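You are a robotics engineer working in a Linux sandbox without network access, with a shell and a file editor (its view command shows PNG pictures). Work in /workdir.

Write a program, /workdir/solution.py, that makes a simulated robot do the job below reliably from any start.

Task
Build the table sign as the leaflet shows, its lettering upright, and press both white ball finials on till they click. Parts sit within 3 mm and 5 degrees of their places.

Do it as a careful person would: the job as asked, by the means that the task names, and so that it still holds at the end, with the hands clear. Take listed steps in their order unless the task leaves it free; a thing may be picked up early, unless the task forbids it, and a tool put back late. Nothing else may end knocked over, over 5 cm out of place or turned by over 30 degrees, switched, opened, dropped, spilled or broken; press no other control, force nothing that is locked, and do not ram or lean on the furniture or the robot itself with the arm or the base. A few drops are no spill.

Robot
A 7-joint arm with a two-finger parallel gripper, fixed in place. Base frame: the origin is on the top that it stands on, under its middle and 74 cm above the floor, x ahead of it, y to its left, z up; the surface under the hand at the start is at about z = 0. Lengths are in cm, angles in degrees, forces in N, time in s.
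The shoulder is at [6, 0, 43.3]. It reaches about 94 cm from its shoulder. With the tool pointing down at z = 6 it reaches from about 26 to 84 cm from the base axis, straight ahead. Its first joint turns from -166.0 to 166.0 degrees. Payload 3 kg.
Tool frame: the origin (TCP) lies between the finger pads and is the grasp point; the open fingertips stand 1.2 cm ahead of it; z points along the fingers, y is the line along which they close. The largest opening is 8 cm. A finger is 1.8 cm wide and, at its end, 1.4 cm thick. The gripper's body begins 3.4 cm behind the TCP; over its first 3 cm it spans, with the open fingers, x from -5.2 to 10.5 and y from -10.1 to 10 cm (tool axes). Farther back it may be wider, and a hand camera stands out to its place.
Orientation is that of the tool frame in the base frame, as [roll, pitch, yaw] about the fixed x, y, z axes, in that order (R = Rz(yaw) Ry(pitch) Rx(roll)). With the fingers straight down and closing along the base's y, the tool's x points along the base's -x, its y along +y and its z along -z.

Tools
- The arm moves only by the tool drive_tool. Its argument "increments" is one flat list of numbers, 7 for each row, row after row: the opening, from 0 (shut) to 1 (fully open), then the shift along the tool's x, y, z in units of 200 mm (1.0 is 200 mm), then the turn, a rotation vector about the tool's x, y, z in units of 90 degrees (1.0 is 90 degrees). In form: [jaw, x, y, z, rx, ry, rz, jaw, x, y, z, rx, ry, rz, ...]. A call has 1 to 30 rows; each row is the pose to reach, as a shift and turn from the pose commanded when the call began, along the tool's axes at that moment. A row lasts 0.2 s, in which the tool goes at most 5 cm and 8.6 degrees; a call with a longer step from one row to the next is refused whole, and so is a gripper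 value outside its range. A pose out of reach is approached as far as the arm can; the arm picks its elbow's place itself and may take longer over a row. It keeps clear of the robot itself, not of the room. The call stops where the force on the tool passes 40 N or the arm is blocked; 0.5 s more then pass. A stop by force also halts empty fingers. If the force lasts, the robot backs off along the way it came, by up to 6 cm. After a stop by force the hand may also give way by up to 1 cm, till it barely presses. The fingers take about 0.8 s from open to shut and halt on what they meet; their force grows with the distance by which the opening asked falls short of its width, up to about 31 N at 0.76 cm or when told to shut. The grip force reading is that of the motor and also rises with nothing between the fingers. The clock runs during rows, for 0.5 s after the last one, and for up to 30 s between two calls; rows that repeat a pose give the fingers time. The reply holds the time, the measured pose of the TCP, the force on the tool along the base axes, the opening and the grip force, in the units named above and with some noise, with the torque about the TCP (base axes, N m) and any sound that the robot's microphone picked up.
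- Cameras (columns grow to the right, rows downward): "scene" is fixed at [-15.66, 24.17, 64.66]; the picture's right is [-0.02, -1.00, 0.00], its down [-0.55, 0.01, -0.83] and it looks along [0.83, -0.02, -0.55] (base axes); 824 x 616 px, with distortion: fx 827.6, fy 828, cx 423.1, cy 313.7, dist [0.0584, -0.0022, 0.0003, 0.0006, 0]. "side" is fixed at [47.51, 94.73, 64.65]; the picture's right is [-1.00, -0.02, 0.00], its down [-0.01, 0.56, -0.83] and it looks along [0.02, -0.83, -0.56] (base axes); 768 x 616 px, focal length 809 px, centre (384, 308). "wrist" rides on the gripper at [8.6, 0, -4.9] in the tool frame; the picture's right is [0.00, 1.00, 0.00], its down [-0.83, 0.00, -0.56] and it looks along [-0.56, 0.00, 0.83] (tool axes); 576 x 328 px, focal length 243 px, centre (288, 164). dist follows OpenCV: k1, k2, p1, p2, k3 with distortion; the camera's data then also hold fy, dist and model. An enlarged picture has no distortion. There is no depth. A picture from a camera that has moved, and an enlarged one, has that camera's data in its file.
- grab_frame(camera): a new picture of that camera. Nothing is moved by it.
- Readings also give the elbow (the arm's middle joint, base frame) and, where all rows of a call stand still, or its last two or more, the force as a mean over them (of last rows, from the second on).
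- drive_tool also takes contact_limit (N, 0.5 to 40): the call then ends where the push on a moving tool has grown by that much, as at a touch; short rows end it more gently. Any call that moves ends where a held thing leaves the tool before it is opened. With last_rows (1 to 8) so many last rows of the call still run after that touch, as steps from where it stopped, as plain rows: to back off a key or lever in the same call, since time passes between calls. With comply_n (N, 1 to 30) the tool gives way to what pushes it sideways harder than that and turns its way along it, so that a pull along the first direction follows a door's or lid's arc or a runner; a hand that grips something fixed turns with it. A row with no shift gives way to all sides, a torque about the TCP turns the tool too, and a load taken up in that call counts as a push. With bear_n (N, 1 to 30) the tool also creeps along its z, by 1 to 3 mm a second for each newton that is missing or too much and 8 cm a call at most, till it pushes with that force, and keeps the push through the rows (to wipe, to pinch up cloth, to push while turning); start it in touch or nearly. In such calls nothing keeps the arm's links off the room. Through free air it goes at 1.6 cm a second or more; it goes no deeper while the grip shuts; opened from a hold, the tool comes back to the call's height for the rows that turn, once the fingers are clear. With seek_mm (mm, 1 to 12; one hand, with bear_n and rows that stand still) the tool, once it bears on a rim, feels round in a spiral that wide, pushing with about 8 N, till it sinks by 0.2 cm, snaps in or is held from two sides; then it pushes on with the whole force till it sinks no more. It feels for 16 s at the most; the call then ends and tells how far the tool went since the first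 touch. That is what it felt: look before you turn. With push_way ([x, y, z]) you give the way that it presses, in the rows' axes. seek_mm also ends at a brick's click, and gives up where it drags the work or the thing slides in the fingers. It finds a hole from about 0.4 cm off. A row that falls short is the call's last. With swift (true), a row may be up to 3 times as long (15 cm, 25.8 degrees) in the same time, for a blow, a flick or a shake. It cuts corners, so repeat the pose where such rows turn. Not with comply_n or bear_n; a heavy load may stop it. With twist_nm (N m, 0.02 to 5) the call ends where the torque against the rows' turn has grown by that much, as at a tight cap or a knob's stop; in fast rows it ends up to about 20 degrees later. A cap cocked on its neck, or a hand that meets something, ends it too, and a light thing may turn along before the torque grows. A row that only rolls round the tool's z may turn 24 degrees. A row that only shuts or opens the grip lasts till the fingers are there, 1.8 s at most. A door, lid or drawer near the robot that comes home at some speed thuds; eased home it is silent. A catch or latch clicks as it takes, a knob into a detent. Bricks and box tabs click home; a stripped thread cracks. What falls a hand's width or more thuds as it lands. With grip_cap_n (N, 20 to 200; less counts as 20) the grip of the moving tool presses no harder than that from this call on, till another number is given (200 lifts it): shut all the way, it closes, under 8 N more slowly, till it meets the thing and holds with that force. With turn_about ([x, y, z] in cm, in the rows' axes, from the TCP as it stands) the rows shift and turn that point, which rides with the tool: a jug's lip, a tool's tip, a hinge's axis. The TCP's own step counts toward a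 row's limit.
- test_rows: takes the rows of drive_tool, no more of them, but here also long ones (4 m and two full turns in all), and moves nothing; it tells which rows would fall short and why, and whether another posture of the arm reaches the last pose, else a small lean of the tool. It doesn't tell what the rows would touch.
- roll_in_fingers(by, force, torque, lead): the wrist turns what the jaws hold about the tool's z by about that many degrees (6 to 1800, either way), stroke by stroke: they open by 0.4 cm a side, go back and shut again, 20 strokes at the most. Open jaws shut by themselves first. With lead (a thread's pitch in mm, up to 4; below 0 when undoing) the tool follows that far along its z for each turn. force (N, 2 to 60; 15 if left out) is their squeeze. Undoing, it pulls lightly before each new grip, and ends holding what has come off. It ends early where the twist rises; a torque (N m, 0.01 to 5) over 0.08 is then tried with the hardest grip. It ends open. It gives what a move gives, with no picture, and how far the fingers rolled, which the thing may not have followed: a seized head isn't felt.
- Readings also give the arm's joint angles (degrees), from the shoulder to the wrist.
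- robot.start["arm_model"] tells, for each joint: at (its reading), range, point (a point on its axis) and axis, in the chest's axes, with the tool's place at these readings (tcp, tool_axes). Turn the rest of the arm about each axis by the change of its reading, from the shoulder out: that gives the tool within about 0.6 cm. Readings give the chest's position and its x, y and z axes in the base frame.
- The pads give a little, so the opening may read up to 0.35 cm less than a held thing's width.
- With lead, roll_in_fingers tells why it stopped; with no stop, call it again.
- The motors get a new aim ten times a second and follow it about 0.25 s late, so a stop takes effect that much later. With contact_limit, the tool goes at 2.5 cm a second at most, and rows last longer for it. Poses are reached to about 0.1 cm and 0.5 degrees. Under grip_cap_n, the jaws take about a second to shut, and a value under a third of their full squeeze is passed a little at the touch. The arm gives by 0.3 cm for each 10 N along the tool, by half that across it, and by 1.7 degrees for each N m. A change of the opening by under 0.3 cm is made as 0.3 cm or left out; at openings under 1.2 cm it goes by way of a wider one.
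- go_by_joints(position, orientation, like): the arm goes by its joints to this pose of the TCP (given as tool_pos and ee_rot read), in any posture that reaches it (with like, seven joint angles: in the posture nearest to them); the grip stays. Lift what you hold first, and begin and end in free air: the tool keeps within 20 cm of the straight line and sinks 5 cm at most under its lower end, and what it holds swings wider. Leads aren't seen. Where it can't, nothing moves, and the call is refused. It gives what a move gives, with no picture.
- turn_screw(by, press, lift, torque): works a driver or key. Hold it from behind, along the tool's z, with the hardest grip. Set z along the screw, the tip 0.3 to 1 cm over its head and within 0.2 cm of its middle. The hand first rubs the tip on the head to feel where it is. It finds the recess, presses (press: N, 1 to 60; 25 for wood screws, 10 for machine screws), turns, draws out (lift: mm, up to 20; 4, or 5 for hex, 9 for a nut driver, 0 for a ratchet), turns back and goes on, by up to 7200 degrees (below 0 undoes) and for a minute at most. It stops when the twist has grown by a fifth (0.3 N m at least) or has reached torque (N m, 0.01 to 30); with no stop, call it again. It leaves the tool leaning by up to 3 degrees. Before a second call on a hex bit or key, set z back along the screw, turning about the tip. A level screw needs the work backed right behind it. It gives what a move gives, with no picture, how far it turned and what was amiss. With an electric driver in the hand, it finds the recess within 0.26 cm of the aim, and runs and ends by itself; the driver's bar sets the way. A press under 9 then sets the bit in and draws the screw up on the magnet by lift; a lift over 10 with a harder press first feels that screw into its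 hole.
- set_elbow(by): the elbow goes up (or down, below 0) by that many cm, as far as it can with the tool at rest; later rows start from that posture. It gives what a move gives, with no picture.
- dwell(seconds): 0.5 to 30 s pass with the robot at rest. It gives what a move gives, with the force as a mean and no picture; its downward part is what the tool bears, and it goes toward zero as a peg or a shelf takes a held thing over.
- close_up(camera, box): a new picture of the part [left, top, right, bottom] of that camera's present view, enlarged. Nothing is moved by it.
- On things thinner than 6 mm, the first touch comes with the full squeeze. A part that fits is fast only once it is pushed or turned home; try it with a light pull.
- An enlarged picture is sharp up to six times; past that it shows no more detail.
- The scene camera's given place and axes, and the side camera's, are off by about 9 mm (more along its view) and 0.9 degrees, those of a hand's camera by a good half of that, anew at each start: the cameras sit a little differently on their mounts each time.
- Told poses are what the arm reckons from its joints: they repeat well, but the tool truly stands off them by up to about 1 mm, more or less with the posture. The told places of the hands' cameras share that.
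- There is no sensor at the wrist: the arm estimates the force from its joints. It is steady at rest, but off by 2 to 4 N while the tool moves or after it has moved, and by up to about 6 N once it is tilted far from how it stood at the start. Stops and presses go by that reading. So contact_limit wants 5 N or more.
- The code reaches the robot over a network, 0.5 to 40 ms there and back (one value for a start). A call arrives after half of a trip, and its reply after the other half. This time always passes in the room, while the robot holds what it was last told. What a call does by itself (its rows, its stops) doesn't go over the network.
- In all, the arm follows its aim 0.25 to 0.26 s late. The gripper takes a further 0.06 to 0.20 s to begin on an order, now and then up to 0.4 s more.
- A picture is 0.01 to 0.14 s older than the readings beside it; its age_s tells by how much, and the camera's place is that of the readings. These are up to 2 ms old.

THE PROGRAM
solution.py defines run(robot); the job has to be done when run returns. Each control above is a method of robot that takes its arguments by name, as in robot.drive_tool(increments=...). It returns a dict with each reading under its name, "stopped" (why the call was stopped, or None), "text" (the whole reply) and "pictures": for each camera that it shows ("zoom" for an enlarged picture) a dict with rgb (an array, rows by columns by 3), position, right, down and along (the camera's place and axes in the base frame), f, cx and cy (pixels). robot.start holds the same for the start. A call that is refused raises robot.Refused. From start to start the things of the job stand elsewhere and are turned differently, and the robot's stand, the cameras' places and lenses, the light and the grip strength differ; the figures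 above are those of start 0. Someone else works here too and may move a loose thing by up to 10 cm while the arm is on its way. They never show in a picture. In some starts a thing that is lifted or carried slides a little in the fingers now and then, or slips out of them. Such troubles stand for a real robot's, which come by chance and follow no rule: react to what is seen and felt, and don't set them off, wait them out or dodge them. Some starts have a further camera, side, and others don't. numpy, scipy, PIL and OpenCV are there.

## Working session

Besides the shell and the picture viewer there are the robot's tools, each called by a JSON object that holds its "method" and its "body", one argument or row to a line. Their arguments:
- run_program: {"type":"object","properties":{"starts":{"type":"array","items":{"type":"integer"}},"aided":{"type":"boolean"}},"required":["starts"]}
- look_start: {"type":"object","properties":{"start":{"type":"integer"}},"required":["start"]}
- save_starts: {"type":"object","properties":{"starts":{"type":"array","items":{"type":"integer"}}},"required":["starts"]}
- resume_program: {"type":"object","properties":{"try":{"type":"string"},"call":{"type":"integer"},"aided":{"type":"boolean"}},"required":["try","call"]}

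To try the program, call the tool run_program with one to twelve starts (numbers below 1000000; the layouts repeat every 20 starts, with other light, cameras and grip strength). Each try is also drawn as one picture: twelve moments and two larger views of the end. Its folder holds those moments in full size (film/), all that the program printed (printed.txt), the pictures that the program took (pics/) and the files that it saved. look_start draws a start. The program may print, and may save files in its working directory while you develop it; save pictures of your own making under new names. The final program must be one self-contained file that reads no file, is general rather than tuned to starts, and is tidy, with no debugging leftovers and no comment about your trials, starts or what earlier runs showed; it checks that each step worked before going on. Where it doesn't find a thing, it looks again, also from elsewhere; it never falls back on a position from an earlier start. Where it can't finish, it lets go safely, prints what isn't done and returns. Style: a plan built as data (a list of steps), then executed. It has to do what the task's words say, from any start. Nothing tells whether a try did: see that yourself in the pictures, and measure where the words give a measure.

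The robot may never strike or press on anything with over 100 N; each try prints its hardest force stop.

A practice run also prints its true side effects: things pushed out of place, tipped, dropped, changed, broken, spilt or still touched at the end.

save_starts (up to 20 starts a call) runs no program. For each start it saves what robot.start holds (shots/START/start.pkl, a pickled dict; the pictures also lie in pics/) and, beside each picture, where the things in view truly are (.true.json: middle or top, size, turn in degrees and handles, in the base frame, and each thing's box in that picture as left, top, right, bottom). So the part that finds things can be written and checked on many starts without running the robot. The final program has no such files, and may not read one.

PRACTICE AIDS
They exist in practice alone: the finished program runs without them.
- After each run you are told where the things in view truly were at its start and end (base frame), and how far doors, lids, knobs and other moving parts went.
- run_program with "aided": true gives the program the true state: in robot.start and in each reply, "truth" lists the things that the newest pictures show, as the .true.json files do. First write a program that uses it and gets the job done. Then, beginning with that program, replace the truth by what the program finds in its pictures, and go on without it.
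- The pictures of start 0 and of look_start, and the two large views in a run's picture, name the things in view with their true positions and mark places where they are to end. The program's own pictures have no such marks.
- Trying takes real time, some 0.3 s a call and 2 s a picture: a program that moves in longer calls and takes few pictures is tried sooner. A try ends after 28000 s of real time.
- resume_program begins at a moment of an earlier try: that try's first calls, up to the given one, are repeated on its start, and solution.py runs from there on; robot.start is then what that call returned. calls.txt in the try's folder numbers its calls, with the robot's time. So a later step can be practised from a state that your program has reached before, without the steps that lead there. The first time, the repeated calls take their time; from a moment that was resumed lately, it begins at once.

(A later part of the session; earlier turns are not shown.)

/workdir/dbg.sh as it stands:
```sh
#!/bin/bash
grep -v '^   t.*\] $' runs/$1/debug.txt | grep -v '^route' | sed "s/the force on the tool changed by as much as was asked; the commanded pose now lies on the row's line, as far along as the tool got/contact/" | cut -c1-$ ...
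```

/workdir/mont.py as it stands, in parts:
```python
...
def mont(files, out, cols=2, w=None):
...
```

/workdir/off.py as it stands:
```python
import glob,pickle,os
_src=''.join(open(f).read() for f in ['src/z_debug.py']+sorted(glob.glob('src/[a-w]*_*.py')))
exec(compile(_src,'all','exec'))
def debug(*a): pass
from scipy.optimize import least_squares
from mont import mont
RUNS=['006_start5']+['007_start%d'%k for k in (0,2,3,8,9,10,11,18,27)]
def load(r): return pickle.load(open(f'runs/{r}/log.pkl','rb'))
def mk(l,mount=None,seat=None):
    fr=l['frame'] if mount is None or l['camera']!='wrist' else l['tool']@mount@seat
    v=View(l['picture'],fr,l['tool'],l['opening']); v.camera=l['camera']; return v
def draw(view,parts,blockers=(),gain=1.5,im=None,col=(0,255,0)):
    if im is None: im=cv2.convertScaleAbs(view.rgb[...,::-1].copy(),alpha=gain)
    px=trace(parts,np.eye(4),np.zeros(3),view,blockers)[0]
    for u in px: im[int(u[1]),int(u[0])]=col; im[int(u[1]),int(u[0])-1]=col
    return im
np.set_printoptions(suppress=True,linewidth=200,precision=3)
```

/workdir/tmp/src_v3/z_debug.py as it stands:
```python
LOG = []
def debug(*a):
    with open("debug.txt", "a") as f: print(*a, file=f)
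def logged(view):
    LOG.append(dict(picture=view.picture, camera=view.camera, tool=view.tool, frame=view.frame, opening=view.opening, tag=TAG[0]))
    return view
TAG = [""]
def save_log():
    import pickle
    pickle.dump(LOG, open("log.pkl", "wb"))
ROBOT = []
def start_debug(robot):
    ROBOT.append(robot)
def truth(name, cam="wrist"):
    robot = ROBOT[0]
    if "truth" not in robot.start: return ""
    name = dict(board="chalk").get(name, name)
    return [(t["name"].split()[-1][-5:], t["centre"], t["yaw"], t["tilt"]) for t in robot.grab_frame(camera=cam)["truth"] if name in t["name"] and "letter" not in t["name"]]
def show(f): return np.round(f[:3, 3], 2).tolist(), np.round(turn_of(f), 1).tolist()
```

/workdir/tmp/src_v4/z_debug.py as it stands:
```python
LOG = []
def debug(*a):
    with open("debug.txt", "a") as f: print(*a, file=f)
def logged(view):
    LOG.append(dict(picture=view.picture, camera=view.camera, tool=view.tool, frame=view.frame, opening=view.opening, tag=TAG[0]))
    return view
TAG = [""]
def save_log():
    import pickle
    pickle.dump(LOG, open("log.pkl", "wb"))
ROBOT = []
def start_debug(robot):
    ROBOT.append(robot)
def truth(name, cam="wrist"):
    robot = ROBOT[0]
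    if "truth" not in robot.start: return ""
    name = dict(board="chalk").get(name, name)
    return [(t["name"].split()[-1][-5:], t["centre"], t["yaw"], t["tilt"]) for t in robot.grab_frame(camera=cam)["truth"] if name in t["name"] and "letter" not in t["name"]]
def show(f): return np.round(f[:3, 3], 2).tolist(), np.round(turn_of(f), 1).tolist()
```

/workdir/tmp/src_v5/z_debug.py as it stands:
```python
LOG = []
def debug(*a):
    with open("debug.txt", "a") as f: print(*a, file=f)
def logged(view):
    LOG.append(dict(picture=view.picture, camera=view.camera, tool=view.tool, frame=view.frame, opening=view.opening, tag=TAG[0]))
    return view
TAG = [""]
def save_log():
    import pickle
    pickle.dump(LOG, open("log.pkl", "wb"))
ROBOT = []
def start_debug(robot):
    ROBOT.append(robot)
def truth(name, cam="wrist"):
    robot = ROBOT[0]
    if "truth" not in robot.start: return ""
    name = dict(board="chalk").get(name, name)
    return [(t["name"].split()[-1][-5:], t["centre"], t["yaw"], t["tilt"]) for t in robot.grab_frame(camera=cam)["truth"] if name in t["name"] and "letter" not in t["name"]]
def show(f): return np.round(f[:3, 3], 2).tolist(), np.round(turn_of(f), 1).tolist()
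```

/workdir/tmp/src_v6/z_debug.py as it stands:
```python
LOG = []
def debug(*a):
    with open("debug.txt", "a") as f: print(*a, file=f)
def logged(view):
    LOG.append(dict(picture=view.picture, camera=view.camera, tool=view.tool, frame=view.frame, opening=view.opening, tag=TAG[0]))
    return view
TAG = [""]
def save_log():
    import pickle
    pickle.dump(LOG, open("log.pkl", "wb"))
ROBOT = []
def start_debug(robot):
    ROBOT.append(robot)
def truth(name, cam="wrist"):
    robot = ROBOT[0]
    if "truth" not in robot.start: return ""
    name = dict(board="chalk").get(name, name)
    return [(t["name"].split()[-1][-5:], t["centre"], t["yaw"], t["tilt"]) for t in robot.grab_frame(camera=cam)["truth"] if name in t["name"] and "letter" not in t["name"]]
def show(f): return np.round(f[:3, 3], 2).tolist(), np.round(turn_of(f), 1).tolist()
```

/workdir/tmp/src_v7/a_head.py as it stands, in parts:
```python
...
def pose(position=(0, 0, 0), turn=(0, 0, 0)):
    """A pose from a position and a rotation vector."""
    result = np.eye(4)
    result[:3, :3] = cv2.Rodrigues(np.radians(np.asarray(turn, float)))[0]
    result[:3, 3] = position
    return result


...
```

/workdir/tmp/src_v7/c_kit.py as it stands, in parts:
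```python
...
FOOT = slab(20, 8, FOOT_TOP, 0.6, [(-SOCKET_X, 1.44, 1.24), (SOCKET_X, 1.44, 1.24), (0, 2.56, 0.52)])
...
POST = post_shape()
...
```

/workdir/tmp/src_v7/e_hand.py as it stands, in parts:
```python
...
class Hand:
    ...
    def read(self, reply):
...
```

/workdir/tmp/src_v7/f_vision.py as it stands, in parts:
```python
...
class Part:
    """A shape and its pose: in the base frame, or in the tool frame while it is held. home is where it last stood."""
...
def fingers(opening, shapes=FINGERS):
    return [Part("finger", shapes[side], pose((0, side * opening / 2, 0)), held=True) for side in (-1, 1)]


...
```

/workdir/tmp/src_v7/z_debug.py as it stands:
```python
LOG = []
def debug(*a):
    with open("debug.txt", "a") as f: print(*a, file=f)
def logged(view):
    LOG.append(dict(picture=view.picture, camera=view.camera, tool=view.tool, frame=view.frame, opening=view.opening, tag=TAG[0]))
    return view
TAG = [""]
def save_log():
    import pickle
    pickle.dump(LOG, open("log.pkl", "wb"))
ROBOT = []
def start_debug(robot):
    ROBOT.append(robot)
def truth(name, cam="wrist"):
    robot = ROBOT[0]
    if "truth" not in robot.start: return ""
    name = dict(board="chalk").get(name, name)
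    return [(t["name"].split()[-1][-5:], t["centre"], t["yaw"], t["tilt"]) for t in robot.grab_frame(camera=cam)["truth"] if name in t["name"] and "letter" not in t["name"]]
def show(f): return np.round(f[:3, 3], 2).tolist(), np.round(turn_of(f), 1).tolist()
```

{"method": "run_program", "body": {
  "starts": [552,553,554,555,556,557,558,559,560,561,562,566]
}}

```text
start 552: the program ran to its end; ended at 704 s after 448 calls; force stops 2, the hardest at 40 N; side effects: none; picture: runs/045_start552/film.png
truly, at the start (base frame, cm): terrazzo sign foot middle [8.1, 58.8, 1.6], turned 175.0 degrees; grooved post middle [15.3, 72.5, 8.0], turned 0.0 degrees; grooved post middle [21.7, 72.5, 8.0], turned 0.0 degrees; treats chalkboard middle [27.5, 37.0, 7.2], turned -90.0 degrees; white ball finial middle [38.3, 27.7, 1.1], turned -143.0 degrees; white ball finial middle [28.4, 64.8, 1.1], turned -31.0 degrees; pink letter block middle [20.3, 14.0, 1.5], turned -90.0 degrees; yellow letter block middle [13.5, 14.5, 1.5], turned 0.0 degrees
truly, at the end (base frame, cm): terrazzo sign foot middle [8.1, 58.9, 1.6], turned 175.0 degrees; grooved post middle [1.5, 59.4, 8.7], turned 176.0 degrees; grooved post middle [14.8, 58.3, 8.7], turned -5.0 degrees; treats chalkboard middle [8.1, 58.9, 9.2], turned -5.0 degrees; white ball finial middle [20.3, 17.3, 1.1], turned -38.0 degrees; white ball finial middle [15.3, 58.3, 16.1], turned 143.0 degrees; pink letter block middle [20.1, 13.5, 1.5], turned -90.0 degrees; yellow letter block middle [13.5, 14.5, 1.5], turned 0.0 degrees; red letter block middle [20.7, 8.0, 1.5], turned 90.0 degrees; purple letter block middle [14.0, 8.2, 1.5], turned -90.0 degrees; black keeper frame middle [26.0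, -6.0, 1.5], turned -90.0 degrees; maple stamp mount middle [17.0, -6.0, 1.6], turned -90.0 degrees; leaflet middle [49.4, -6.0, 13.3], turned -90.0 degrees
Setback while trying to put the second finial on: the finial is not in the fingers.
Setback while trying to put the second finial on: the fingers met something on the way to the finial.
Setback while trying to put the second finial on: the fingers met something on the way to the finial.
Setback while trying to put the second finial on: the fingers met something on the way to the finial.
Setback while trying to put the second finial on: the fingers met something on the way to the finial.
Setback while trying to put the second finial on: the fingers met something on the way to the finial.
Setback while trying to put the second finial on: the fingers met something on the way to the finial.
Setback while trying to put the second finial on: the fingers met something on the way to the finial.
Setback while trying to put the second finial on: the fingers met something on the way to the finial.
Setback while trying to put the second finial on: the fingers met something on the way to the finial.
Not done: put the second finial on; have the second finial click home; check the finished sign.

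start 553: the program ran to its end; ended at 646 s after 409 calls; force stops 0; side effects: none; picture: runs/045_start553/film.png
truly, at the start (base frame, cm): terrazzo sign foot middle [20.3, 46.2, 1.6], turned 81.0 degrees; grooved post middle [15.3, 72.5, 8.0], turned 0.0 degrees; grooved post middle [21.7, 72.5, 8.0], turned 0.0 degrees; treats chalkboard middle [27.5, 37.0, 7.2], turned -90.0 degrees; white ball finial middle [21.3, 67.1, 1.1], turned 154.0 degrees; white ball finial middle [6.2, 55.1, 1.1], turned -136.0 degrees
truly, at the end (base frame, cm): terrazzo sign foot middle [20.3, 46.2, 1.6], turned 81.0 degrees; grooved post middle [21.3, 52.8, 8.7], turned 81.0 degrees; grooved post middle [19.3, 39.6, 8.7], turned -99.0 degrees; treats chalkboard middle [20.3, 46.2, 9.2], turned 81.0 degrees; white ball finial middle [21.4, 53.3, 16.1], turned -177.0 degrees; white ball finial middle [19.2, 39.1, 16.1], turned -174.0 degrees
Setback while trying to stand the second post in the foot: the post is not in the fingers.
Setback while trying to put the second finial on: the finial is not where it was seen.
The sign is built.

start 554: the program ran to its end; ended at 1083 s after 793 calls; force stops 0; side effects: none; picture: runs/045_start554/film.png
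truly, at the start (base frame, cm): terrazzo sign foot middle [13.2, 44.3, 1.6], turned -160.0 degrees; grooved post middle [15.3, 77.5, 8.0], turned 0.0 degrees; grooved post middle [21.7, 77.5, 8.0], turned 0.0 degrees; treats chalkboard middle [27.5, 42.0, 7.2], turned -90.0 degrees; white ball finial middle [10.3, 80.2, 1.1], turned -124.0 degrees; white ball finial middle [1.4, 54.8, 1.1], turned 15.0 degrees; leaflet middle [49.4, -1.0, 13.3], turned -90.0 degrees; pink letter block middle [20.3, 19.0, 1.5], turned -90.0 degrees
truly, at the end (base frame, cm): terrazzo sign foot middle [13.2, 44.3, 1.6], turned -160.0 degrees; grooved post middle [7.0, 42.0, 8.7], turned -160.0 degrees; grooved post middle [19.5, 46.6, 8.7], turned 20.0 degrees; treats chalkboard middle [13.2, 44.4, 9.2], turned -160.0 degrees; white ball finial middle [20.0, 46.8, 16.1], turned -42.0 degrees; white ball finial middle [6.5, 41.9, 16.1], turned -55.0 degrees; pink letter block middle [20.3, 19.0, 1.5], turned -90.0 degrees; yellow letter block middle [13.5, 19.5, 1.5], turned 0.0 degrees; red letter block middle [20.7, 13.0, 1.5], turned 90.0 degrees; purple letter block middle [14.0, 13.2, 1.5], turned -90.0 degrees
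Setback while trying to stand the second post in the foot: the post does not go in.
Setback while trying to stand the second post in the foot: the post does not go in.
Setback while trying to stand the second post in the foot: the post does not go in.
The sign is built.

start 555: the program ran to its end; ended at 709 s after 434 calls; force stops 0; side effects: none; picture: runs/045_start555/film.png
truly, at the start (base frame, cm): terrazzo sign foot middle [14.0, 46.7, 1.6], turned 175.0 degrees; grooved post middle [15.3, 62.5, 8.0], turned 0.0 degrees; grooved post middle [21.7, 62.5, 8.0], turned 0.0 degrees; treats chalkboard middle [27.5, 27.0, 7.2], turned -90.0 degrees; white ball finial middle [29.1, 47.8, 1.1], turned 19.0 degrees; white ball finial middle [-0.6, 45.0, 1.1], turned -21.0 degrees; leaflet middle [47.0, 50.4, 13.3], turned -98.0 degrees
truly, at the end (base frame, cm): terrazzo sign foot middle [14.0, 46.7, 1.6], turned 175.0 degrees; grooved post middle [7.4, 47.2, 8.7], turned 175.0 degrees; grooved post middle [20.6, 46.1, 8.7], turned -4.0 degrees; treats chalkboard middle [14.0, 46.7, 9.2], turned 176.0 degrees; white ball finial middle [21.1, 46.1, 16.1], turned 44.0 degrees; white ball finial middle [6.9, 47.2, 16.1], turned 164.0 degrees; leaflet middle [47.0, 50.4, 13.3], turned -98.0 degrees
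Setback while trying to stand the first post in the foot: the post has slid far in the fingers.
Setback while trying to put the first finial on: the finial is not in the fingers.
The sign is built.

start 556: the program ran to its end; ended at 2736 s after 1825 calls; force stops 0; side effects: sign finial on the floor; picture: runs/045_start556/film.png
truly, at the start (base frame, cm): terrazzo sign foot middle [25.0, 56.6, 1.6], turned -158.0 degrees; grooved post middle [15.3, 72.5, 8.0], turned 0.0 degrees; grooved post middle [21.7, 72.5, 8.0], turned 0.0 degrees; treats chalkboard middle [27.5, 37.0, 7.2], turned -90.0 degrees; white ball finial middle [4.5, 61.0, 1.1], turned 61.0 degrees; white ball finial middle [10.1, 46.5, 1.1], turned -44.0 degrees
truly, at the end (base frame, cm): terrazzo sign foot middle [25.0, 56.7, 1.6], turned -158.0 degrees; grooved post middle [31.2, 59.1, 8.7], turned 22.0 degrees; grooved post middle [18.8, 54.2, 8.7], turned -159.0 degrees; treats chalkboard middle [25.0, 56.6, 9.2], turned -158.0 degrees; white ball finial middle [-56.2, 80.1, -72.8], turned -32.0 degrees; white ball finial middle [10.1, 46.5, 1.1], turned -44.0 degrees; leaflet middle [49.4, -6.0, 13.3], turned -90.0 degrees; black keeper frame middle [26.0, -6.0, 1.5], turned -90.0 degrees
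Setback while trying to put the first finial on: the finial is not in the fingers.
Setback while trying to put the first finial on: the finial could not be found again.
Setback while trying to put the first finial on: the finial could not be found again.
Setback while trying to put the first finial on: the finial could not be found again.
Setback while trying to put the first finial on: the finial could not be found again.
Setback while trying to put the first finial on: the finial could not be found again.
Setback while trying to put the first finial on: the finial could not be found again.
Setback while trying to put the first finial on: the finial could not be found again.
Setback while trying to put the first finial on: the finial could not be found again.
Setback while trying to put the first finial on: the finial could not be found again.
Not done: put the first finial on; have the first finial click home; put the second finial on; have the second finial click home; check the finished sign.

start 557: the program ran to its end; ended at 512 s after 329 calls; force stops 0; side effects: none; picture: runs/045_start557/film.png
truly, at the start (base frame, cm): terrazzo sign foot middle [3.2, 58.8, 1.6], turned 86.0 degrees; grooved post middle [15.3, 72.5, 8.0], turned 0.0 degrees; grooved post middle [21.7, 72.5, 8.0], turned 0.0 degrees; treats chalkboard middle [27.5, 37.0, 7.2], turned -90.0 degrees; white ball finial middle [19.7, 40.2, 1.1], turned 32.0 degrees; white ball finial middle [13.5, 56.0, 1.1], turned 158.0 degrees; yellow letter block middle [13.5, 14.5, 1.5], turned 0.0 degrees; pink letter block middle [20.3, 14.0, 1.5], turned -90.0 degrees; purple letter block middle [14.0, 8.2, 1.5], turned -90.0 degrees
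truly, at the end (base frame, cm): terrazzo sign foot middle [3.2, 58.8, 1.6], turned 86.0 degrees; grooved post middle [2.7, 52.1, 8.7], turned -94.0 degrees; grooved post middle [3.6, 65.4, 8.7], turned 86.0 degrees; treats chalkboard middle [3.2, 58.8, 9.2], turned -94.0 degrees; white ball finial middle [3.7, 65.9, 16.1], turned -180.0 degrees; white ball finial middle [2.7, 51.6, 16.1], turned -140.0 degrees
The sign is built.

start 558: the program ran to its end; ended at 492 s after 317 calls; force stops 0; side effects: none; picture: runs/045_start558/film.png
truly, at the start (base frame, cm): terrazzo sign foot middle [14.0, 51.0, 1.6], turned 19.0 degrees; grooved post middle [15.3, 67.5, 8.0], turned 0.0 degrees; grooved post middle [21.7, 67.5, 8.0], turned 0.0 degrees; treats chalkboard middle [27.5, 32.0, 7.2], turned -90.0 degrees; white ball finial middle [16.7, 37.9, 1.1], turned -175.0 degrees; white ball finial middle [21.1, 38.6, 1.1], turned 81.0 degrees
truly, at the end (base frame, cm): terrazzo sign foot middle [14.0, 51.0, 1.6], turned 19.0 degrees; grooved post middle [20.2, 53.2, 8.7], turned 19.0 degrees; grooved post middle [7.6, 48.9, 8.7], turned -161.0 degrees; treats chalkboard middle [13.9, 51.0, 9.2], turned -161.0 degrees; white ball finial middle [7.2, 48.7, 16.1], turned -161.0 degrees; white ball finial middle [20.7, 53.3, 16.1], turned -55.0 degrees; leaflet middle [39.5, 69.9, 13.3], turned -82.0 degrees
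The sign is built.

start 559: the program ran to its end; ended at 564 s after 359 calls; force stops 0; side effects: none; picture: runs/045_start559/film.png
truly, at the start (base frame, cm): terrazzo sign foot middle [9.6, 42.2, 1.6], turned -58.0 degrees; grooved post middle [15.3, 67.5, 8.0], turned 0.0 degrees; grooved post middle [21.7, 67.5, 8.0], turned 0.0 degrees; treats chalkboard middle [27.5, 32.0, 7.2], turned -90.0 degrees; white ball finial middle [32.4, 57.4, 1.1], turned -10.0 degrees; white ball finial middle [24.0, 36.3, 1.1], turned -76.0 degrees; leaflet middle [49.4, 51.7, 13.3], turned -90.0 degrees; pink letter block middle [20.3, 9.0, 1.5], turned -90.0 degrees; yellow letter block middle [13.5, 9.5, 1.5], turned 0.0 degrees
truly, at the end (base frame, cm): terrazzo sign foot middle [9.6, 42.2, 1.6], turned -58.0 degrees; grooved post middle [13.1, 36.5, 8.7], turned -58.0 degrees; grooved post middle [6.1, 47.8, 8.7], turned 122.0 degrees; treats chalkboard middle [9.6, 42.1, 9.2], turned -58.0 degrees; white ball finial middle [5.8, 48.2, 16.1], turned -16.0 degrees; white ball finial middle [13.3, 36.0, 16.1], turned 17.0 degrees
Setback while trying to put the first finial on: the finial is not where it was seen.
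Setback while trying to put the second finial on: the hand has no room to move the finial.
The sign is built.

start 560: the program ran to its end; ended at 1151 s after 724 calls; force stops 0; side effects: none; picture: runs/045_start560/film.png
truly, at the start (base frame, cm): terrazzo sign foot middle [52.2, 25.7, 1.6], turned 105.0 degrees; grooved post middle [69.2, 40.4, 8.0], turned -45.0 degrees; grooved post middle [73.7, 35.9, 8.0], turned -45.0 degrees; treats chalkboard middle [52.7, 6.7, 7.2], turned -135.0 degrees; white ball finial middle [39.9, 17.5, 1.1], turned 147.0 degrees; white ball finial middle [67.5, 28.8, 1.1], turned 121.0 degrees; leaflet middle [77.7, 8.7, 13.3], turned -132.0 degrees; yellow letter block middle [26.9, 0.7, 1.5], turned -45.0 degrees
truly, at the end (base frame, cm): terrazzo sign foot middle [52.2, 25.7, 1.6], turned 105.0 degrees; grooved post middle [50.6, 32.2, 8.7], turned 105.0 degrees; grooved post middle [53.9, 19.3, 8.7], turned -76.0 degrees; treats chalkboard middle [52.3, 25.7, 9.2], turned -76.0 degrees; white ball finial middle [54.0, 18.8, 16.1], turned -138.0 degrees; white ball finial middle [50.4, 32.7, 16.1], turned 18.0 degrees; leaflet middle [77.7, 8.7, 13.3], turned -132.0 degrees
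Setback while trying to stand the first post in the foot: the post is not in the fingers.
Setback while trying to stand the second post in the foot: the post is not in the fingers.
Setback while trying to slide the board down the grooves: the board has slid far in the fingers.
Setback while trying to put the second finial on: the finial is not where it was seen.
The sign is built.

start 561: the program ran to its end; ended at 488 s after 330 calls; force stops 0; side effects: none; picture: runs/045_start561/film.png
truly, at the start (base frame, cm): terrazzo sign foot middle [54.4, 24.3, 1.6], turned 127.0 degrees; grooved post middle [62.1, 40.4, 8.0], turned -45.0 degrees; grooved post middle [66.6, 35.9, 8.0], turned -45.0 degrees; treats chalkboard middle [45.6, 6.7, 7.2], turned -135.0 degrees; white ball finial middle [45.1, 19.5, 1.1], turned -17.0 degrees; white ball finial middle [33.4, 29.9, 1.1], turned -69.0 degrees; leaflet middle [74.9, 8.2, 13.3], turned -139.0 degrees; yellow letter block middle [19.8, 0.7, 1.5], turned -45.0 degrees
truly, at the end (base frame, cm): terrazzo sign foot middle [54.4, 24.3, 1.6], turned 127.0 degrees; grooved post middle [58.5, 19.0, 8.7], turned -53.0 degrees; grooved post middle [50.4, 29.7, 8.7], turned 127.0 degrees; treats chalkboard middle [54.5, 24.3, 9.2], turned -53.0 degrees; white ball finial middle [58.8, 18.6, 16.1], turned 112.0 degrees; white ball finial middle [50.1, 30.1, 16.1], turned 172.0 degrees; leaflet middle [74.9, 8.2, 13.3], turned -139.0 degrees
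The sign is built.

start 562: the program ran to its end; ended at 635 s after 404 calls; force stops 0; side effects: none; picture: runs/045_start562/film.png
truly, at the start (base frame, cm): terrazzo sign foot middle [42.1, -17.1, 1.6], turned -22.0 degrees; grooved post middle [57.5, -20.3, 8.0], turned -90.0 degrees; grooved post middle [57.5, -26.7, 8.0], turned -90.0 degrees; treats chalkboard middle [22.0, -32.5, 7.2], turned -180.0 degrees; white ball finial middle [10.9, -29.5, 1.1], turned 143.0 degrees; white ball finial middle [26.5, -10.5, 1.1], turned 149.0 degrees
truly, at the end (base frame, cm): terrazzo sign foot middle [42.1, -17.1, 1.6], turned -22.0 degrees; grooved post middle [35.9, -14.6, 8.7], turned 158.0 degrees; grooved post middle [48.2, -19.6, 8.7], turned -23.0 degrees; treats chalkboard middle [42.2, -17.1, 9.2], turned 158.0 degrees; white ball finial middle [35.5, -14.4, 16.1], turned -180.0 degrees; white ball finial middle [48.7, -19.8, 16.1], turned 127.0 degrees; leaflet middle [54.9, -50.3, 13.3], turned -170.0 degrees
The sign is built.

start 566: the program ran to its end; ended at 584 s after 371 calls; force stops 0; side effects: none; picture: runs/045_start566/film.png
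truly, at the start (base frame, cm): terrazzo sign foot middle [22.5, 41.1, 1.6], turned 11.0 degrees; grooved post middle [20.3, 57.5, 8.0], turned 0.0 degrees; grooved post middle [26.7, 57.5, 8.0], turned 0.0 degrees; treats chalkboard middle [32.5, 22.0, 7.2], turned -90.0 degrees; white ball finial middle [16.8, 29.8, 1.1], turned 44.0 degrees; white ball finial middle [28.7, 31.2, 1.1], turned -136.0 degrees
truly, at the end (base frame, cm): terrazzo sign foot middle [22.5, 41.1, 1.6], turned 11.0 degrees; grooved post middle [15.9, 39.8, 8.7], turned -169.0 degrees; grooved post middle [29.0, 42.4, 8.7], turned 12.0 degrees; treats chalkboard middle [22.5, 41.1, 9.2], turned -168.0 degrees; white ball finial middle [29.5, 42.5, 16.1], turned -20.0 degrees; white ball finial middle [15.5, 39.7, 16.1], turned -94.0 degrees; leaflet middle [55.8, 56.7, 13.3], turned -90.0 degrees
The sign is built.
```

```bash
cd /workdir; echo 554; ./dbg.sh 045_start554 200 | sed -n '/stand the second/,/TROUBLE/p' | grep -v "^stroke\|^eased\|^TRUTH" | head -42
```

```text
554
===== stand the second post in the foot 
best grip post 6.2 ([0.0, 0.0, 12.1], [127.3, -127.3, -0.0])
elbow 1.0 1.0
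fit ['post']  q 0.79 [ 0.12  0.27 -0.05] [0.  0.  0.6] -> ([21.76, 77.37, 0.65], [0.0, -0.0, 0.2]) n336 L34
fit ['post']  q 0.79 [ 0.    0.02 -0.02] [ 0.  0. -0.] -> ([21.76, 77.39, 0.63], [0.0, -0.0, 0.2]) n130 L34
fit ['post']  q 0.52 [ 0.01  0.03 -0.02] [ 0.  0. -0.] -> ([21.76, 77.4, 0.63], [0.0, 0.0, -179.8]) n131 L34
fit ['post'] held q 0.85 [-0.21  0.03  0.03] [-0.2 -0.4  0. ] -> ([21.75, 77.57, 5.63], [0.4, 0.3, 0.4]) n244 L37
fit ['post'] held q 0.80 [-0.03  0.    0.06] [-0. -0.  0.] -> ([19.42, 46.62, 20.04], [0.1, -0.2, 20.0]) n265 L40
fit ['foot', 'post']  q 0.81 [ 0.22 -0.19 -0.  ] [-0. -0. -0.] -> ([13.36, 44.15, 0.02], [-0.0, 0.0, 19.8]) n350 L41
fit ['post'] held q 0.80 [ 0.   -0.    0.02] [0.  0.1 0. ] -> ([19.56, 46.39, 4.45], [-0.3, 0.1, 20.0]) n266 L44
fit ['foot', 'post']  q 0.80 [-0.01  0.03 -0.03] [-0. -0.  0.] -> ([13.35, 44.18, -0.01], [-0.0, -0.0, 19.9]) n285 L45
lower to 2.4 free True left [-0.01 -0.02  2.41] [ 0.  -0.2 -0.4]
lower to 2.05 free True left [-0.05  0.    2.07] [ 0.  -0.2 -0.4]
   t 251.4 p [19.66, 46.31, 15.23] F [-0.1, -0.9, 0.7] w 2.16 q [65, 22, 7, 139, -10, 19, -29] ["stopped in row 6: contact"]
lower to 1.3 free False left [0.04 0.01 1.65] [ 0.  -0.1 -0.4]
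fit ['post'] held q 0.80 [-0.02 -0.    0.04] [ 0.  -0.1 -0. ] -> ([19.48, 46.53, 4.47], [0.5, 0.3, 20.0]) n266 L48
fit ['foot', 'post']  q 0.79 [-0.03  0.02 -0.02] [-0. -0.  0.] -> ([13.33, 44.21, -0.03], [-0.0, -0.0, 19.9]) n287 L49
lower to 2.4 free True left [ 0.03 -0.03  2.46] [-0.2  0.2  0.1]
lower to 2.05 free True left [ 0.01 -0.05  2.02] [-0.2  0.2  0.1]
   t 264.4 p [19.58, 46.43, 15.25] F [0.2, -0.7, 0.5] w 2.16 q [65, 22, 8, 139, -10, 20, -29] ["stopped in row 5: contact"]
lower to 1.3 free False left [0.   0.06 1.65] [-0.2  0.2  0.1]
fit ['post'] held q 0.78 [ 0.02  0.   -0.03] [-0.   0.1 -0. ] -> ([19.54, 46.34, 4.44], [-0.3, 0.2, 20.0]) n265 L52
fit ['foot', 'post']  q 0.82 [ 0.   -0.02 -0.01] [ 0. -0. -0.] -> ([13.33, 44.19, -0.04], [-0.0, -0.0, 19.9]) n286 L53
lower to 2.4 free True left [-0.04  0.06  2.43] [ 0.  -0.2  0.1]
lower to 2.05 free True left [ 0.02 -0.09  1.98] [ 0.  -0.2  0.1]
   t 277.4 p [19.55, 46.35, 15.25] F [-0.2, -0.8, 1.0] w 2.16 q [64, 22, 8, 139, -10, 19, -29] ["stopped in row 5: contact"]
lower to 1.3 free False left [-0.06  0.06  1.69] [ 0.1 -0.1  0.1]
fit ['post'] held q 0.79 [-0.01 -0.    0.03] [ 0.  -0.1 -0. ] -> ([19.62, 46.42, 4.42], [0.1, -0.1, 19.6]) n265 L56
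fit ['foot', 'post']  q 0.81 [ 0.01  0.03 -0.  ] [ 0. -0.  0.] -> ([13.34, 44.22, -0.05], [-0.0, -0.0, 19.9]) n285 L57
lower to 2.4 free True left [-0.02  0.05  2.44] [ 0.1 -0.2  0.2]
lower to 2.05 free True left [-0.01  0.    2.  ] [ 0.1 -0.2  0.3]
   t 290.7 p [19.63, 46.34, 15.22] F [-1.3, -0.5, 1.1] w 2.16 q [64, 22, 8, 139, -10, 19, -29] ["stopped in row 5: contact"]
lower to 1.3 free False left [-0.04 -0.01  1.64] [ 0.1 -0.1  0.3]
fit ['post'] held q 0.79 [ 0.01 -0.   -0.01] [ 0.  0. -0.] -> ([19.62, 46.36, 4.44], [-0.3, -0.2, 19.7]) n265 L60
fit ['foot', 'post']  q 0.82 [-0.02 -0.01 -0.01] [-0. -0. -0.] -> ([13.32, 44.21, -0.05], [-0.0, -0.0, 19.9]) n287 L61
lower to 2.4 free True left [ 0.01 -0.    2.4 ] [-0.   0.2 -0.2]
lower to 2.05 free True left [0.01 0.02 2.01] [ 0.1  0.2 -0.1]
   t 304.2 p [19.63, 46.47, 15.2] F [-0.7, -0.5, 0.5] w 2.16 q [64, 22, 8, 139, -10, 20, -28] ["stopped in row 5: contact"]
lower to 1.3 free False left [0.01 0.06 1.63] [ 0.1  0.2 -0.1]
fit ['post'] held q 0.79 [ 0.02 -0.   -0.03] [-0.   0.1 -0. ] -> ([19.65, 46.37, 4.45], [-0.2, -0.1, 20.1]) n264 L64
fit ['foot', 'post']  q 0.81 [ 0. -0.  0.] [ 0. -0.  0.] -> ([13.32, 44.21, -0.05], [-0.0, -0.0, 19.9]) n286 L65
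lower to 2.4 free True left [-0.06  0.03  2.4 ] [-0.2 -0.1  0.2]
```

```bash
cd /workdir && echo 556; grep -B7 -A1 "left the tool" runs/045_start556/debug.txt | cut -c1-150; echo 552;  grep -B5 -A1 "left the tool" runs/045_start552/debug.txt | cut -c1-150; ./dbg.sh 045_start552 330 | sed -n '/not in the fingers/,$p' | grep -v "^fit\|^TRUTH" | grep -v "N'\]$\|far: [0-9]'\]$" | head -24; echo 559;  ./dbg.sh 045_start559 200 | sed -n '/put the second/,$p' | head -8
```

```text
556
   t 328.4 p [4.51, 61.11, 1.51] F [1.0, -5.3, 0.5] w 3.59 q [98, 55, -6, 103, 13, 22, 83] 
   t 330.1 p [4.47, 61.07, 1.49] F [1.8, -5.2, 1.0] w 2.21 q [98, 55, -6, 104, 13, 22, 83] 
   t 331.7 p [4.45, 61.06, 6.45] F [1.3, -1.0, -1.3] w 2.21 q [99, 48, -7, 108, 12, 26, 84] 
   t 332.7 p [4.47, 61.08, 6.43] F [1.4, -1.0, -1.1] w 2.21 q [99, 48, -7, 108, 12, 25, 84] 
fit ['finial'] held q 0.92 [-0.12 -0.    0.04] [-0.  -0.2  0. ] -> ([4.58, 61.07, 4.88], [-0.2, -0.2, 0.0]) n39 L61
TRUTH 
route level 20 lack -1.1 gap 3.6 [[77.0, 21.0, 0.0, 127.0, 0.0, 33.0, 55.0]]
   t 335.6 p [17.34, 54.59, 21.44] F [0.6, -2.5, 0.4] w 0.0 q [88, 21, -10, 126, 8, 33, 52] ['heard: thud', 'stopped in row 11: the held thing left th
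   t 336.6 p [17.35, 54.58, 21.43] F [1.4, 0.3, -0.1] w 0.0 q [88, 21, -10, 126, 8, 33, 52] ['heard: thud']
552
   t 433.8 p [38.28, 27.83, 6.57] F [-0.2, 0.2, 0.5] w 2.19 q [48, 33, -5, 139, 15, 18, -181] 
   t 434.8 p [38.28, 27.84, 6.55] F [-0.1, 0.2, 0.6] w 2.19 q [48, 33, -5, 139, 15, 18, -181] 
fit ['finial'] held q 0.92 [-0.07 -0.    0.03] [ 0.  -0.3 -0. ] -> ([38.24, 27.81, 4.95], [-0.3, 0.1, -0.2]) n35 L69
TRUTH 
route level 20 lack -0.6 gap 3.1 [[93.0, 26.0, 0.0, 117.0, 16.0, 36.0, -95.0]]
   t 437.5 p [34.26, 37.11, 21.7] F [0.0, -1.0, -0.3] w 0.0 q [59, 12, -7, 139, 7, 38, -156] ['heard: thud', 'stopped in row 9: the held thing left th
   t 438.5 p [34.25, 37.12, 21.69] F [-0.1, -0.9, 0.0] w 0.0 q [59, 12, -7, 139, 7, 38, -156] 
TROUBLE the finial is not in the fingers  
spot finial ([20.23, 17.23, 0.0], [0.0, 0.0, 0.0]) 0.81
spot finial ([20.48, 13.98, 0.0], [0.0, 0.0, 0.0]) 0.65
EXAMINED finial q 0.94 [20.4  17.3   1.19] lean 1 [(178, 42), (40, 43), (1, 90)] 
best grip finial 22.4 ([0.0, 0.0, 1.75], [36.4, -136.0, 13.3])
elbow 0.3 0.3
   t 534.6 p [20.28, 17.33, 3.91] F [0.1, 0.7, 3.1] w 3.59 q [55, 35, -5, 151, 27, 36, -8] ["stopped in row 6: contact"]
TROUBLE the fingers met something on the way to the finial  
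best grip finial 24.4 ([0.0, 0.0, 2.01], [156.7, 44.0, -40.3])
elbow 0.2 0.2
   t 561.6 p [20.34, 17.43, 3.54] F [0.2, -0.2, 2.0] w 3.59 q [63, 34, -7, 156, 32, 23, -188] ["stopped in row 7: contact"]
TROUBLE the fingers met something on the way to the finial  
best grip finial 29.3 ([-0.0, 0.0, 2.04], [156.7, 44.0, -40.3])
elbow 0.2 0.2
   t 579.8 p [20.33, 17.49, 3.42] F [0.7, 0.2, 4.8] w 3.59 q [62, 34, -6, 155, 29, 23, -186] ['stops so far: 1, the hardest at 40 N', 'stopped in row 7: the force on the tool passed its limit at 40 N (the readings are from after the stop); the commanded pose is now the measured one']
TROUBLE the fingers met something on the way to the finial  
best grip finial 22.5 ([-0.0, -0.0, 2.05], [169.2, 2.0, -45.3])
elbow 0.2 0.2
   t 599.0 p [20.25, 17.44, 4.08] F [-0.4, 0.2, 3.1] w 3.59 q [50, 33, 0, 156, 52, 24, -185] ['stops so far: 1, the hardest at 40 N', "stopped in row 6: contact"]
TROUBLE the fingers met something on the way to the finial  
best grip finial 27.5 ([-0.0, -0.0, 2.05], [171.6, -20.6, -46.9])
elbow 0.2 0.2
   t 617.8 p [20.27, 17.4, 4.22] F [0.0, 1.6, 1.9] w 3.59 q [45, 32, 2, 156, 65, 25, -186] ['stops so far: 1, the hardest at 40 N', "stopped in row 5: contact"]
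TROUBLE the fingers met something on the way to the finial  
559
===== put the second finial on 
best grip finial inf False
free spot [27. 52.  0.] 12.327919426077358 0.9895833333333334
TROUBLE the hand has no room to move the finial  
best grip finial 55.0 ([-0.34, -0.0, 1.59], [-179.3, -0.0, 15.7])
elbow 0.2 0.2
fit ['finial']  q 1.00 [ 0.04  0.01 -0.  ] [-0.  0. -0.] -> ([24.21, 36.34, -0.0], [-0.0, 0.0, 0.0]) n20 L73
fit ['finial'] held q 0.90 [-0.11  0.01  0.08] [ 0.  -0.3  0. ] -> ([24.11, 36.28, 4.98], [-0.1, 0.3, 0.0]) n35 L74
```

```bash
cd /workdir && ./dbg.sh 045_start554 200 | sed -n '/stand the second/,/slide the board/p' | grep  "^best\|^lower to 1.3\|^TROUBLE\|^EXAM\|^stroke" | cut -c1-100; grep -A4 "lower to 2.05" runs/045_start554/debug.txt | sed -n '/t 251/,$p' | head -4;  python3 tmp/ins.py 2>&1 | tail -5; cat > tmp/ins2.py <<'E'
import glob,re,collections
C=collections.Counter()
for f in sorted(glob.glob('runs/0[234][0-9]_*/debug.txt')):
    if f[5:8]<'028': continue
    for blk in open(f).read().split('best grip ')[1:]:
        name=blk.split()[0]
        n=len(re.findall(r'lower to (?:2\.4|11\.6|1\.6) ',blk))
        if not n: continue
        w=re.findall(r' w ([\d.]+)',blk[:blk.index('lower to')])[-1]
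        C[name,round(float(w),1) if name=='post' else 0,n]+=1
        if n>2: print(f[5:17],name,w,n)
for k in sorted(C): print(k,C[k])
E
python3 tmp/ins2.py
```

```text
best grip post 6.2 ([0.0, 0.0, 12.1], [127.3, -127.3, -0.0])
lower to 1.3 free False left [0.04 0.01 1.65] [ 0.  -0.1 -0.4]
lower to 1.3 free False left [0.   0.06 1.65] [-0.2  0.2  0.1]
lower to 1.3 free False left [-0.06  0.06  1.69] [ 0.1 -0.1  0.1]
lower to 1.3 free False left [-0.04 -0.01  1.64] [ 0.1 -0.1  0.3]
lower to 1.3 free False left [0.01 0.06 1.63] [ 0.1  0.2 -0.1]
lower to 1.3 free False left [0.06 0.06 1.71] [-0.5 -0.   0.2]
lower to 1.3 free False left [ 0.04 -0.02  1.67] [ 0.2 -0.   0.2]
TROUBLE the post does not go in  
EXAMINED post q 0.87 [21.81 77.46  7.76] lean 0 [(0, 323)] 
best grip post 9.4 ([0.0, 0.0, 12.1], [127.3, -127.3, -0.0])
lower to 1.3 free False left [ 0.05 -0.01  1.66] [-0.2  0.1  0.1]
lower to 1.3 free False left [0.04 0.07 1.67] [ 0.2 -0.2  0.1]
lower to 1.3 free False left [-0.01  0.03  1.64] [-0.2  0.2 -0.3]
lower to 1.3 free False left [0.05 0.03 1.65] [ 0.5  0.2 -0.3]
lower to 1.3 free False left [0.   0.01 1.66] [-0.2  0.2 -0.2]
lower to 1.3 free False left [0.04 0.01 1.64] [-0.3  0.2 -0.2]
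lower to 1.3 free False left [0.04 0.04 1.65] [-0.2  0.   0.3]
TROUBLE the post does not go in  
EXAMINED post q 0.78 [21.84 77.47  7.8 ] lean 0 [(0, 253)] 
best grip post 12.2 ([-0.0, 0.0, 12.1], [180.0, 0.0, 0.0])
lower to 1.3 free False left [0.01 0.01 1.62] [-0.2  0.1 -0.1]
lower to 1.3 free False left [0.03 0.   1.62] [ 0.  -0.2 -0.1]
lower to 1.3 free False left [-0.03  0.04  1.61] [0.1 0.2 0.2]
lower to 1.3 free False left [-0.05 -0.05  1.58] [ 0.  -0.4 -0.3]
lower to 1.3 free False left [0.   0.02 1.62] [-0.   0.1  0.1]
lower to 1.3 free False left [0.01 0.03 1.63] [-0.   0.1  0.1]
lower to 1.3 free True left [-0.03  0.    1.58] [ 0.2 -0.1  0.1]
TROUBLE the post does not go in  
EXAMINED post q 0.87 [21.71 77.48  7.65] lean 0 [(0, 321)] 
best grip post 14.6 ([0.0, -0.0, 12.1], [-0.0, -180.0, -0.0])
lower to 1.3 free True left [-0.    0.03  1.36] [ 0.3 -0.1  0.3]
stroke [0.   0.02 0.  ] 4.9 0
stroke [-0.01  0.01  0.  ] 9.0 0
stroke [0.01 0.02 0.  ] 13.8 0
   t 251.4 p [19.66, 46.31, 15.23] F [-0.1, -0.9, 0.7] w 2.16 q [65, 22, 7, 139, -10, 19, -29] ["stopped in row 6: the force on the tool changed by as much as was asked; the commanded pose now lies on the row's line, as far along as the tool got"]
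lower to 1.3 free False left [0.04 0.01 1.65] [ 0.  -0.1 -0.4]
   t 252.1 p [19.63, 46.2, 15.74] F [-0.4, -0.7, -1.0] w 2.16 q [65, 21, 8, 140, -9, 20, -29] 
   t 253.0 p [19.58, 46.32, 16.71] F [-0.9, -1.4, -1.3] w 2.16 q [64, 20, 9, 140, -8, 21, -30] 
028_start201 post 2.16 3
028_start205 post 2.16 4
028_start206 post 1.76 4
029_start217 post 1.75 4
029_start222 post 2.18 4
029_start225 post 1.77 4
029_start225 post 2.16 3
029_start231 post 1.77 4
036_start505 post 2.18 4
036_start514 post 1.79 4
036_start514 post 2.18 5
038_start522 post 2.16 5
045_start554 post 2.16 7
045_start554 post 2.16 7
045_start554 post 1.77 7
045_start560 post 1.77 4
('board', 0, 1) 73
('board', 0, 2) 1
('finial', 0, 1) 143
('post', 1.8, 1) 100
('post', 1.8, 2) 5
('post', 1.8, 4) 6
('post', 1.8, 7) 1
('post', 2.1, 1) 3
('post', 2.2, 1) 33
('post', 2.2, 2) 1
('post', 2.2, 3) 2
('post', 2.2, 4) 3
('post', 2.2, 5) 2
('post', 2.2, 7) 2
```

```bash
cd /workdir && cat > tmp/v554.py <<'E'
exec(open('off.py').read())
L=load('045_start554')
ims=[]
post=Part('post',POST,pose([19.56,46.39,4.45],[-0.3,0.1,20.0])); foot=Part('foot',FOOT,pose([13.35,44.18,-0.01],[0,0,19.9]))
for i in (41,42,43,44):
    v=mk(L[i]); ims.append(draw(v,[post,foot],fingers(2.16) if 0 else (),gain=1.4))
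mont(ims,'tmp/m.png',2)
E
python3 tmp/v554.py
```

```text
(no output)
```

View /workdir/tmp/m.png

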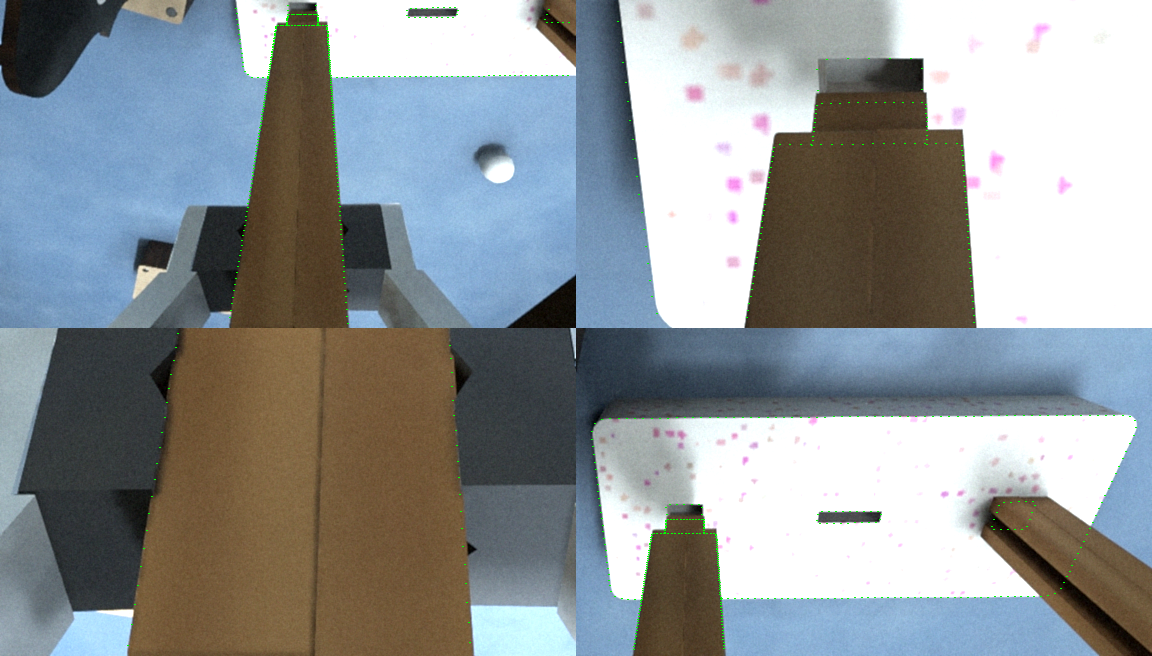

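```bash
cd /workdir && sed -n 100,230p src/f_vision.py; for f in runs/045_start55[345]/debug.txt runs/045_start560/debug.txt runs/038_start522/debug.txt runs/036_start514/debug.txt; do echo $f; sed -n '/stand the first/,/slide the board/p' $f | grep "free False" | cut -c10-50 | awk '{printf "%s:%s ",$1,$(NF-1)$NF}' | cut -c1-400; echo; done
```

```text
# ---------------------------------------------------------------- fitting a shape's edges to pictures

class Part:
    """A shape and its pose: in the base frame, or in the tool frame while it is held. home is where it last stood."""

    def __init__(self, name, shape, frame, held=False):
        self.name, self.shape, self.frame, self.held = name, shape, frame, held
        self.home, self.mounted = frame, False

    def at(self, tool):
        return tool @ self.frame if self.held else self.frame

    def middle(self):
        return carry(self.frame, self.shape.middle)

    def hides(self, eye, points, margin):
        back = inverse(self.frame)
        return self.shape.hides(carry(back, eye), carry(back, points), margin)


Match = namedtuple("Match", "change quality count")
"""A change of pose, the share of the visible edge points that pictures then confirm, and how many there are."""


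def fingers(opening, shapes=FINGERS):
    return [Part("finger", shapes[side], pose((0, side * opening / 2, 0)), held=True) for side in (-1, 1)]


def trace(parts, change, pivot, view, blockers):
    """The parts' visible edge points in a view: pixels, normals, and pixel rates for a shift and a turn."""
    parent = view.tool if parts[0].held else np.eye(4)
    placed = [(part.shape, parent @ change @ part.frame) for part in parts]
    points, tangents = [], []
    for shape, frame in placed:
        keep = shape.facing(carry(inverse(frame), view.eye))
        points.append(carry(frame, shape.points[keep]))
        tangents.append(shape.tangents[keep] @ frame[:3, :3].T)
    points, tangents = np.vstack(points), np.vstack(tangents)
    keep = view.shows(view.project(points), 4)
    points, tangents = points[keep], tangents[keep]
    hiders = [(*item, -0.01) for item in placed] + [(p.shape, p.at(view.tool), 0.06) for p in blockers]
    for shape, frame, margin in hiders:
        back = inverse(frame)
        keep = ~shape.hides(carry(back, view.eye), carry(back, points), margin)
        points, tangents = points[keep], tangents[keep]
    pixels = view.project(points)
    along = view.project(points + 0.01 * tangents) - pixels
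    arm = points - carry(parent, pivot)
    moves = [axis + 0 * arm for axis in parent[:3, :3].T]
    moves += [np.radians(np.cross(axis, arm)) for axis in parent[:3, :3].T]
    rates = np.stack([(view.project(points + 0.01 * move) - pixels) * 100 for move in moves], axis=-1)
    stretch = np.sqrt(norm(along) / max(norm(along).max(initial=0), 1e-9))
    return pixels, unit(along)[:, ::-1] * (1, -1), rates, stretch


def nudge(pivot, step):
    return pose(pivot + step[:3], step[3:]) @ pose(-pivot)


def align(traces, views, spread, random):
    """The shift and turn, within the spread, that lays the traced edges on edges of the same direction."""
    middle, scatter = np.zeros(6), np.diag(spread ** 2)
    best = middle
    for _ in range(7):
        tries = random.multivariate_normal(middle, scatter, 1500)
        tries[0] = best
        score, count = np.zeros(len(tries)), 1e-9
        for (pixels, normals, rates, weight), view in zip(traces, views):
            if len(pixels) < 3:
                continue
            pick = random.permutation(len(pixels))[:160]
            moved = pixels[pick] + np.einsum("nij,kj->kni", rates[pick], tries)
            sway = np.median(np.einsum("kni,ni->kn", moved - pixels[pick], normals[pick]).std(0))
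            blur = np.clip(sway / 5, 0.8, 12)
            found = sample(cv2.GaussianBlur(view.directions, (0, 0), blur), moved) * (1 + blur / 2)
            score += (found * doubled(normals[pick])).sum(-1) @ weight[pick]
            count += weight[pick].sum()
        score = score / count - 0.004 * ((tries / spread) ** 2).sum(1)
        elite = tries[np.argsort(-score)[:40]]
        best, middle = elite[0], elite[:10].mean(0)
        scatter = 0.8 * np.cov(elite.T) + 0.1 * scatter
    return best


def fit(parts, views, spread, blockers, pivot, search=True):
    """Fits parts, as one rigid body, to the edges in the views.

    spread tells how far it may be off: along and about the axes of the frame that it is given in.
    Without search, only the edges right beside its own are tried, which is quick.
    """
    spread = np.array(spread, float)
    pivot = np.array(pivot, float)

    def traced(total):
        return [trace(parts, nudge(pivot, total), pivot + total[:3], view, blockers) for view in views]

    def refine(total):
        for reach in (7, 5, 4, 3, 3):
            rows = [(np.einsum("ni,nij->nj", normals, rates), *view.edges_near(pixels, normals, reach), weight,
                     norm(rates[:, 0, :3]))
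                    for (pixels, normals, rates, weight), view in zip(traced(total), views) if len(pixels)]
            if sum(len(row[0]) for row in rows) < 10:
                return Match(np.zeros(6), 0.0, 0.0)
            rates, gaps, clear, weight, scale = (np.concatenate(column) for column in zip(*rows))
            step = np.zeros(6)
            for _ in range(5):
                left = gaps - rates @ step
                trust = 0.3 * weight * clear / (1 + (left / (reach / 4)) ** 2)
                square = (rates.T * trust) @ rates + np.diag(spread ** -2)
                step = np.linalg.solve(square, (rates.T * trust) @ gaps - total / spread ** 2)
            total = total + step
        confirmed = np.minimum(3 * clear, 1) / (1 + (left / np.clip(0.025 * scale, 1.3, 2.5)) ** 4)
        return Match(total, np.average(confirmed, weights=weight), weight.sum())

    random = np.random.default_rng(0)
    best = refine(np.zeros(6))
    for anew in (True, False, True, False) if search else ():
        middle = np.zeros(6) if anew else best.change
        guess = middle + align(traced(middle), views, spread if anew else spread / 3, random)
        best = max(best, refine(guess), key=lambda match: match.quality)
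        if best.quality > 0.85:
            break
    return best._replace(change=nudge(pivot, best.change))
runs/045_start553/debug.txt
-0.8:0.04-0.03] -0.8:0.04-0.11] 

runs/045_start554/debug.txt
1.3:1.67][ -0.8:-0.1] 1.3:[0. 1.3:1.65][-0. 1.3:1.69][ 1.3:1.64][ 1.3:[0. 1.3:1.71][-0. 1.3:1.67][ 1.3:1.66][ 1.3:[0. 1.3:1.64][ 1.3:[0. 1.3:1.66][-0. 1.3:1.64][-0. 1.3:1.65][-0. 1.3:1.62][-0. 1.3:[0. 1.3:1.61][ 1.3:1.58][ 1.3:1.62][-0. 1.3:1.63][-0. -0.8:0.051.58] -0.8:[0 

runs/045_start555/debug.txt
-0.8:0.06-0.06] -0.8:0.04-0.09] 

runs/045_start560/debug.txt
1.3:1.73][ 1.3:1.72][ 1.3:1.71][ -0.8:-0.03-0.06] -0.8:0.05-0.03] 

runs/038_start522/debug.txt
-0.8:-0.070.01] -1.4913903764416188:left[-0.0 1.3:1.71][-0. 1.3:1.69][-0. 1.3:1.69][ 1.3:][-0. -0.8:-0.1] -1.604318967859485:left[-0. 

runs/036_start514/debug.txt
1.3:1.72][ 1.3:1.71][ 1.3:1.74][-0. -0.8:0.02-0.06] -1.5585937100047866:[0.0 1.3:1.68][ 1.3:1.72][ 1.3:1.71][ 1.3:][-0. -0.8:0.05-0.08] -1.577167206184843:left[-0.01 
```

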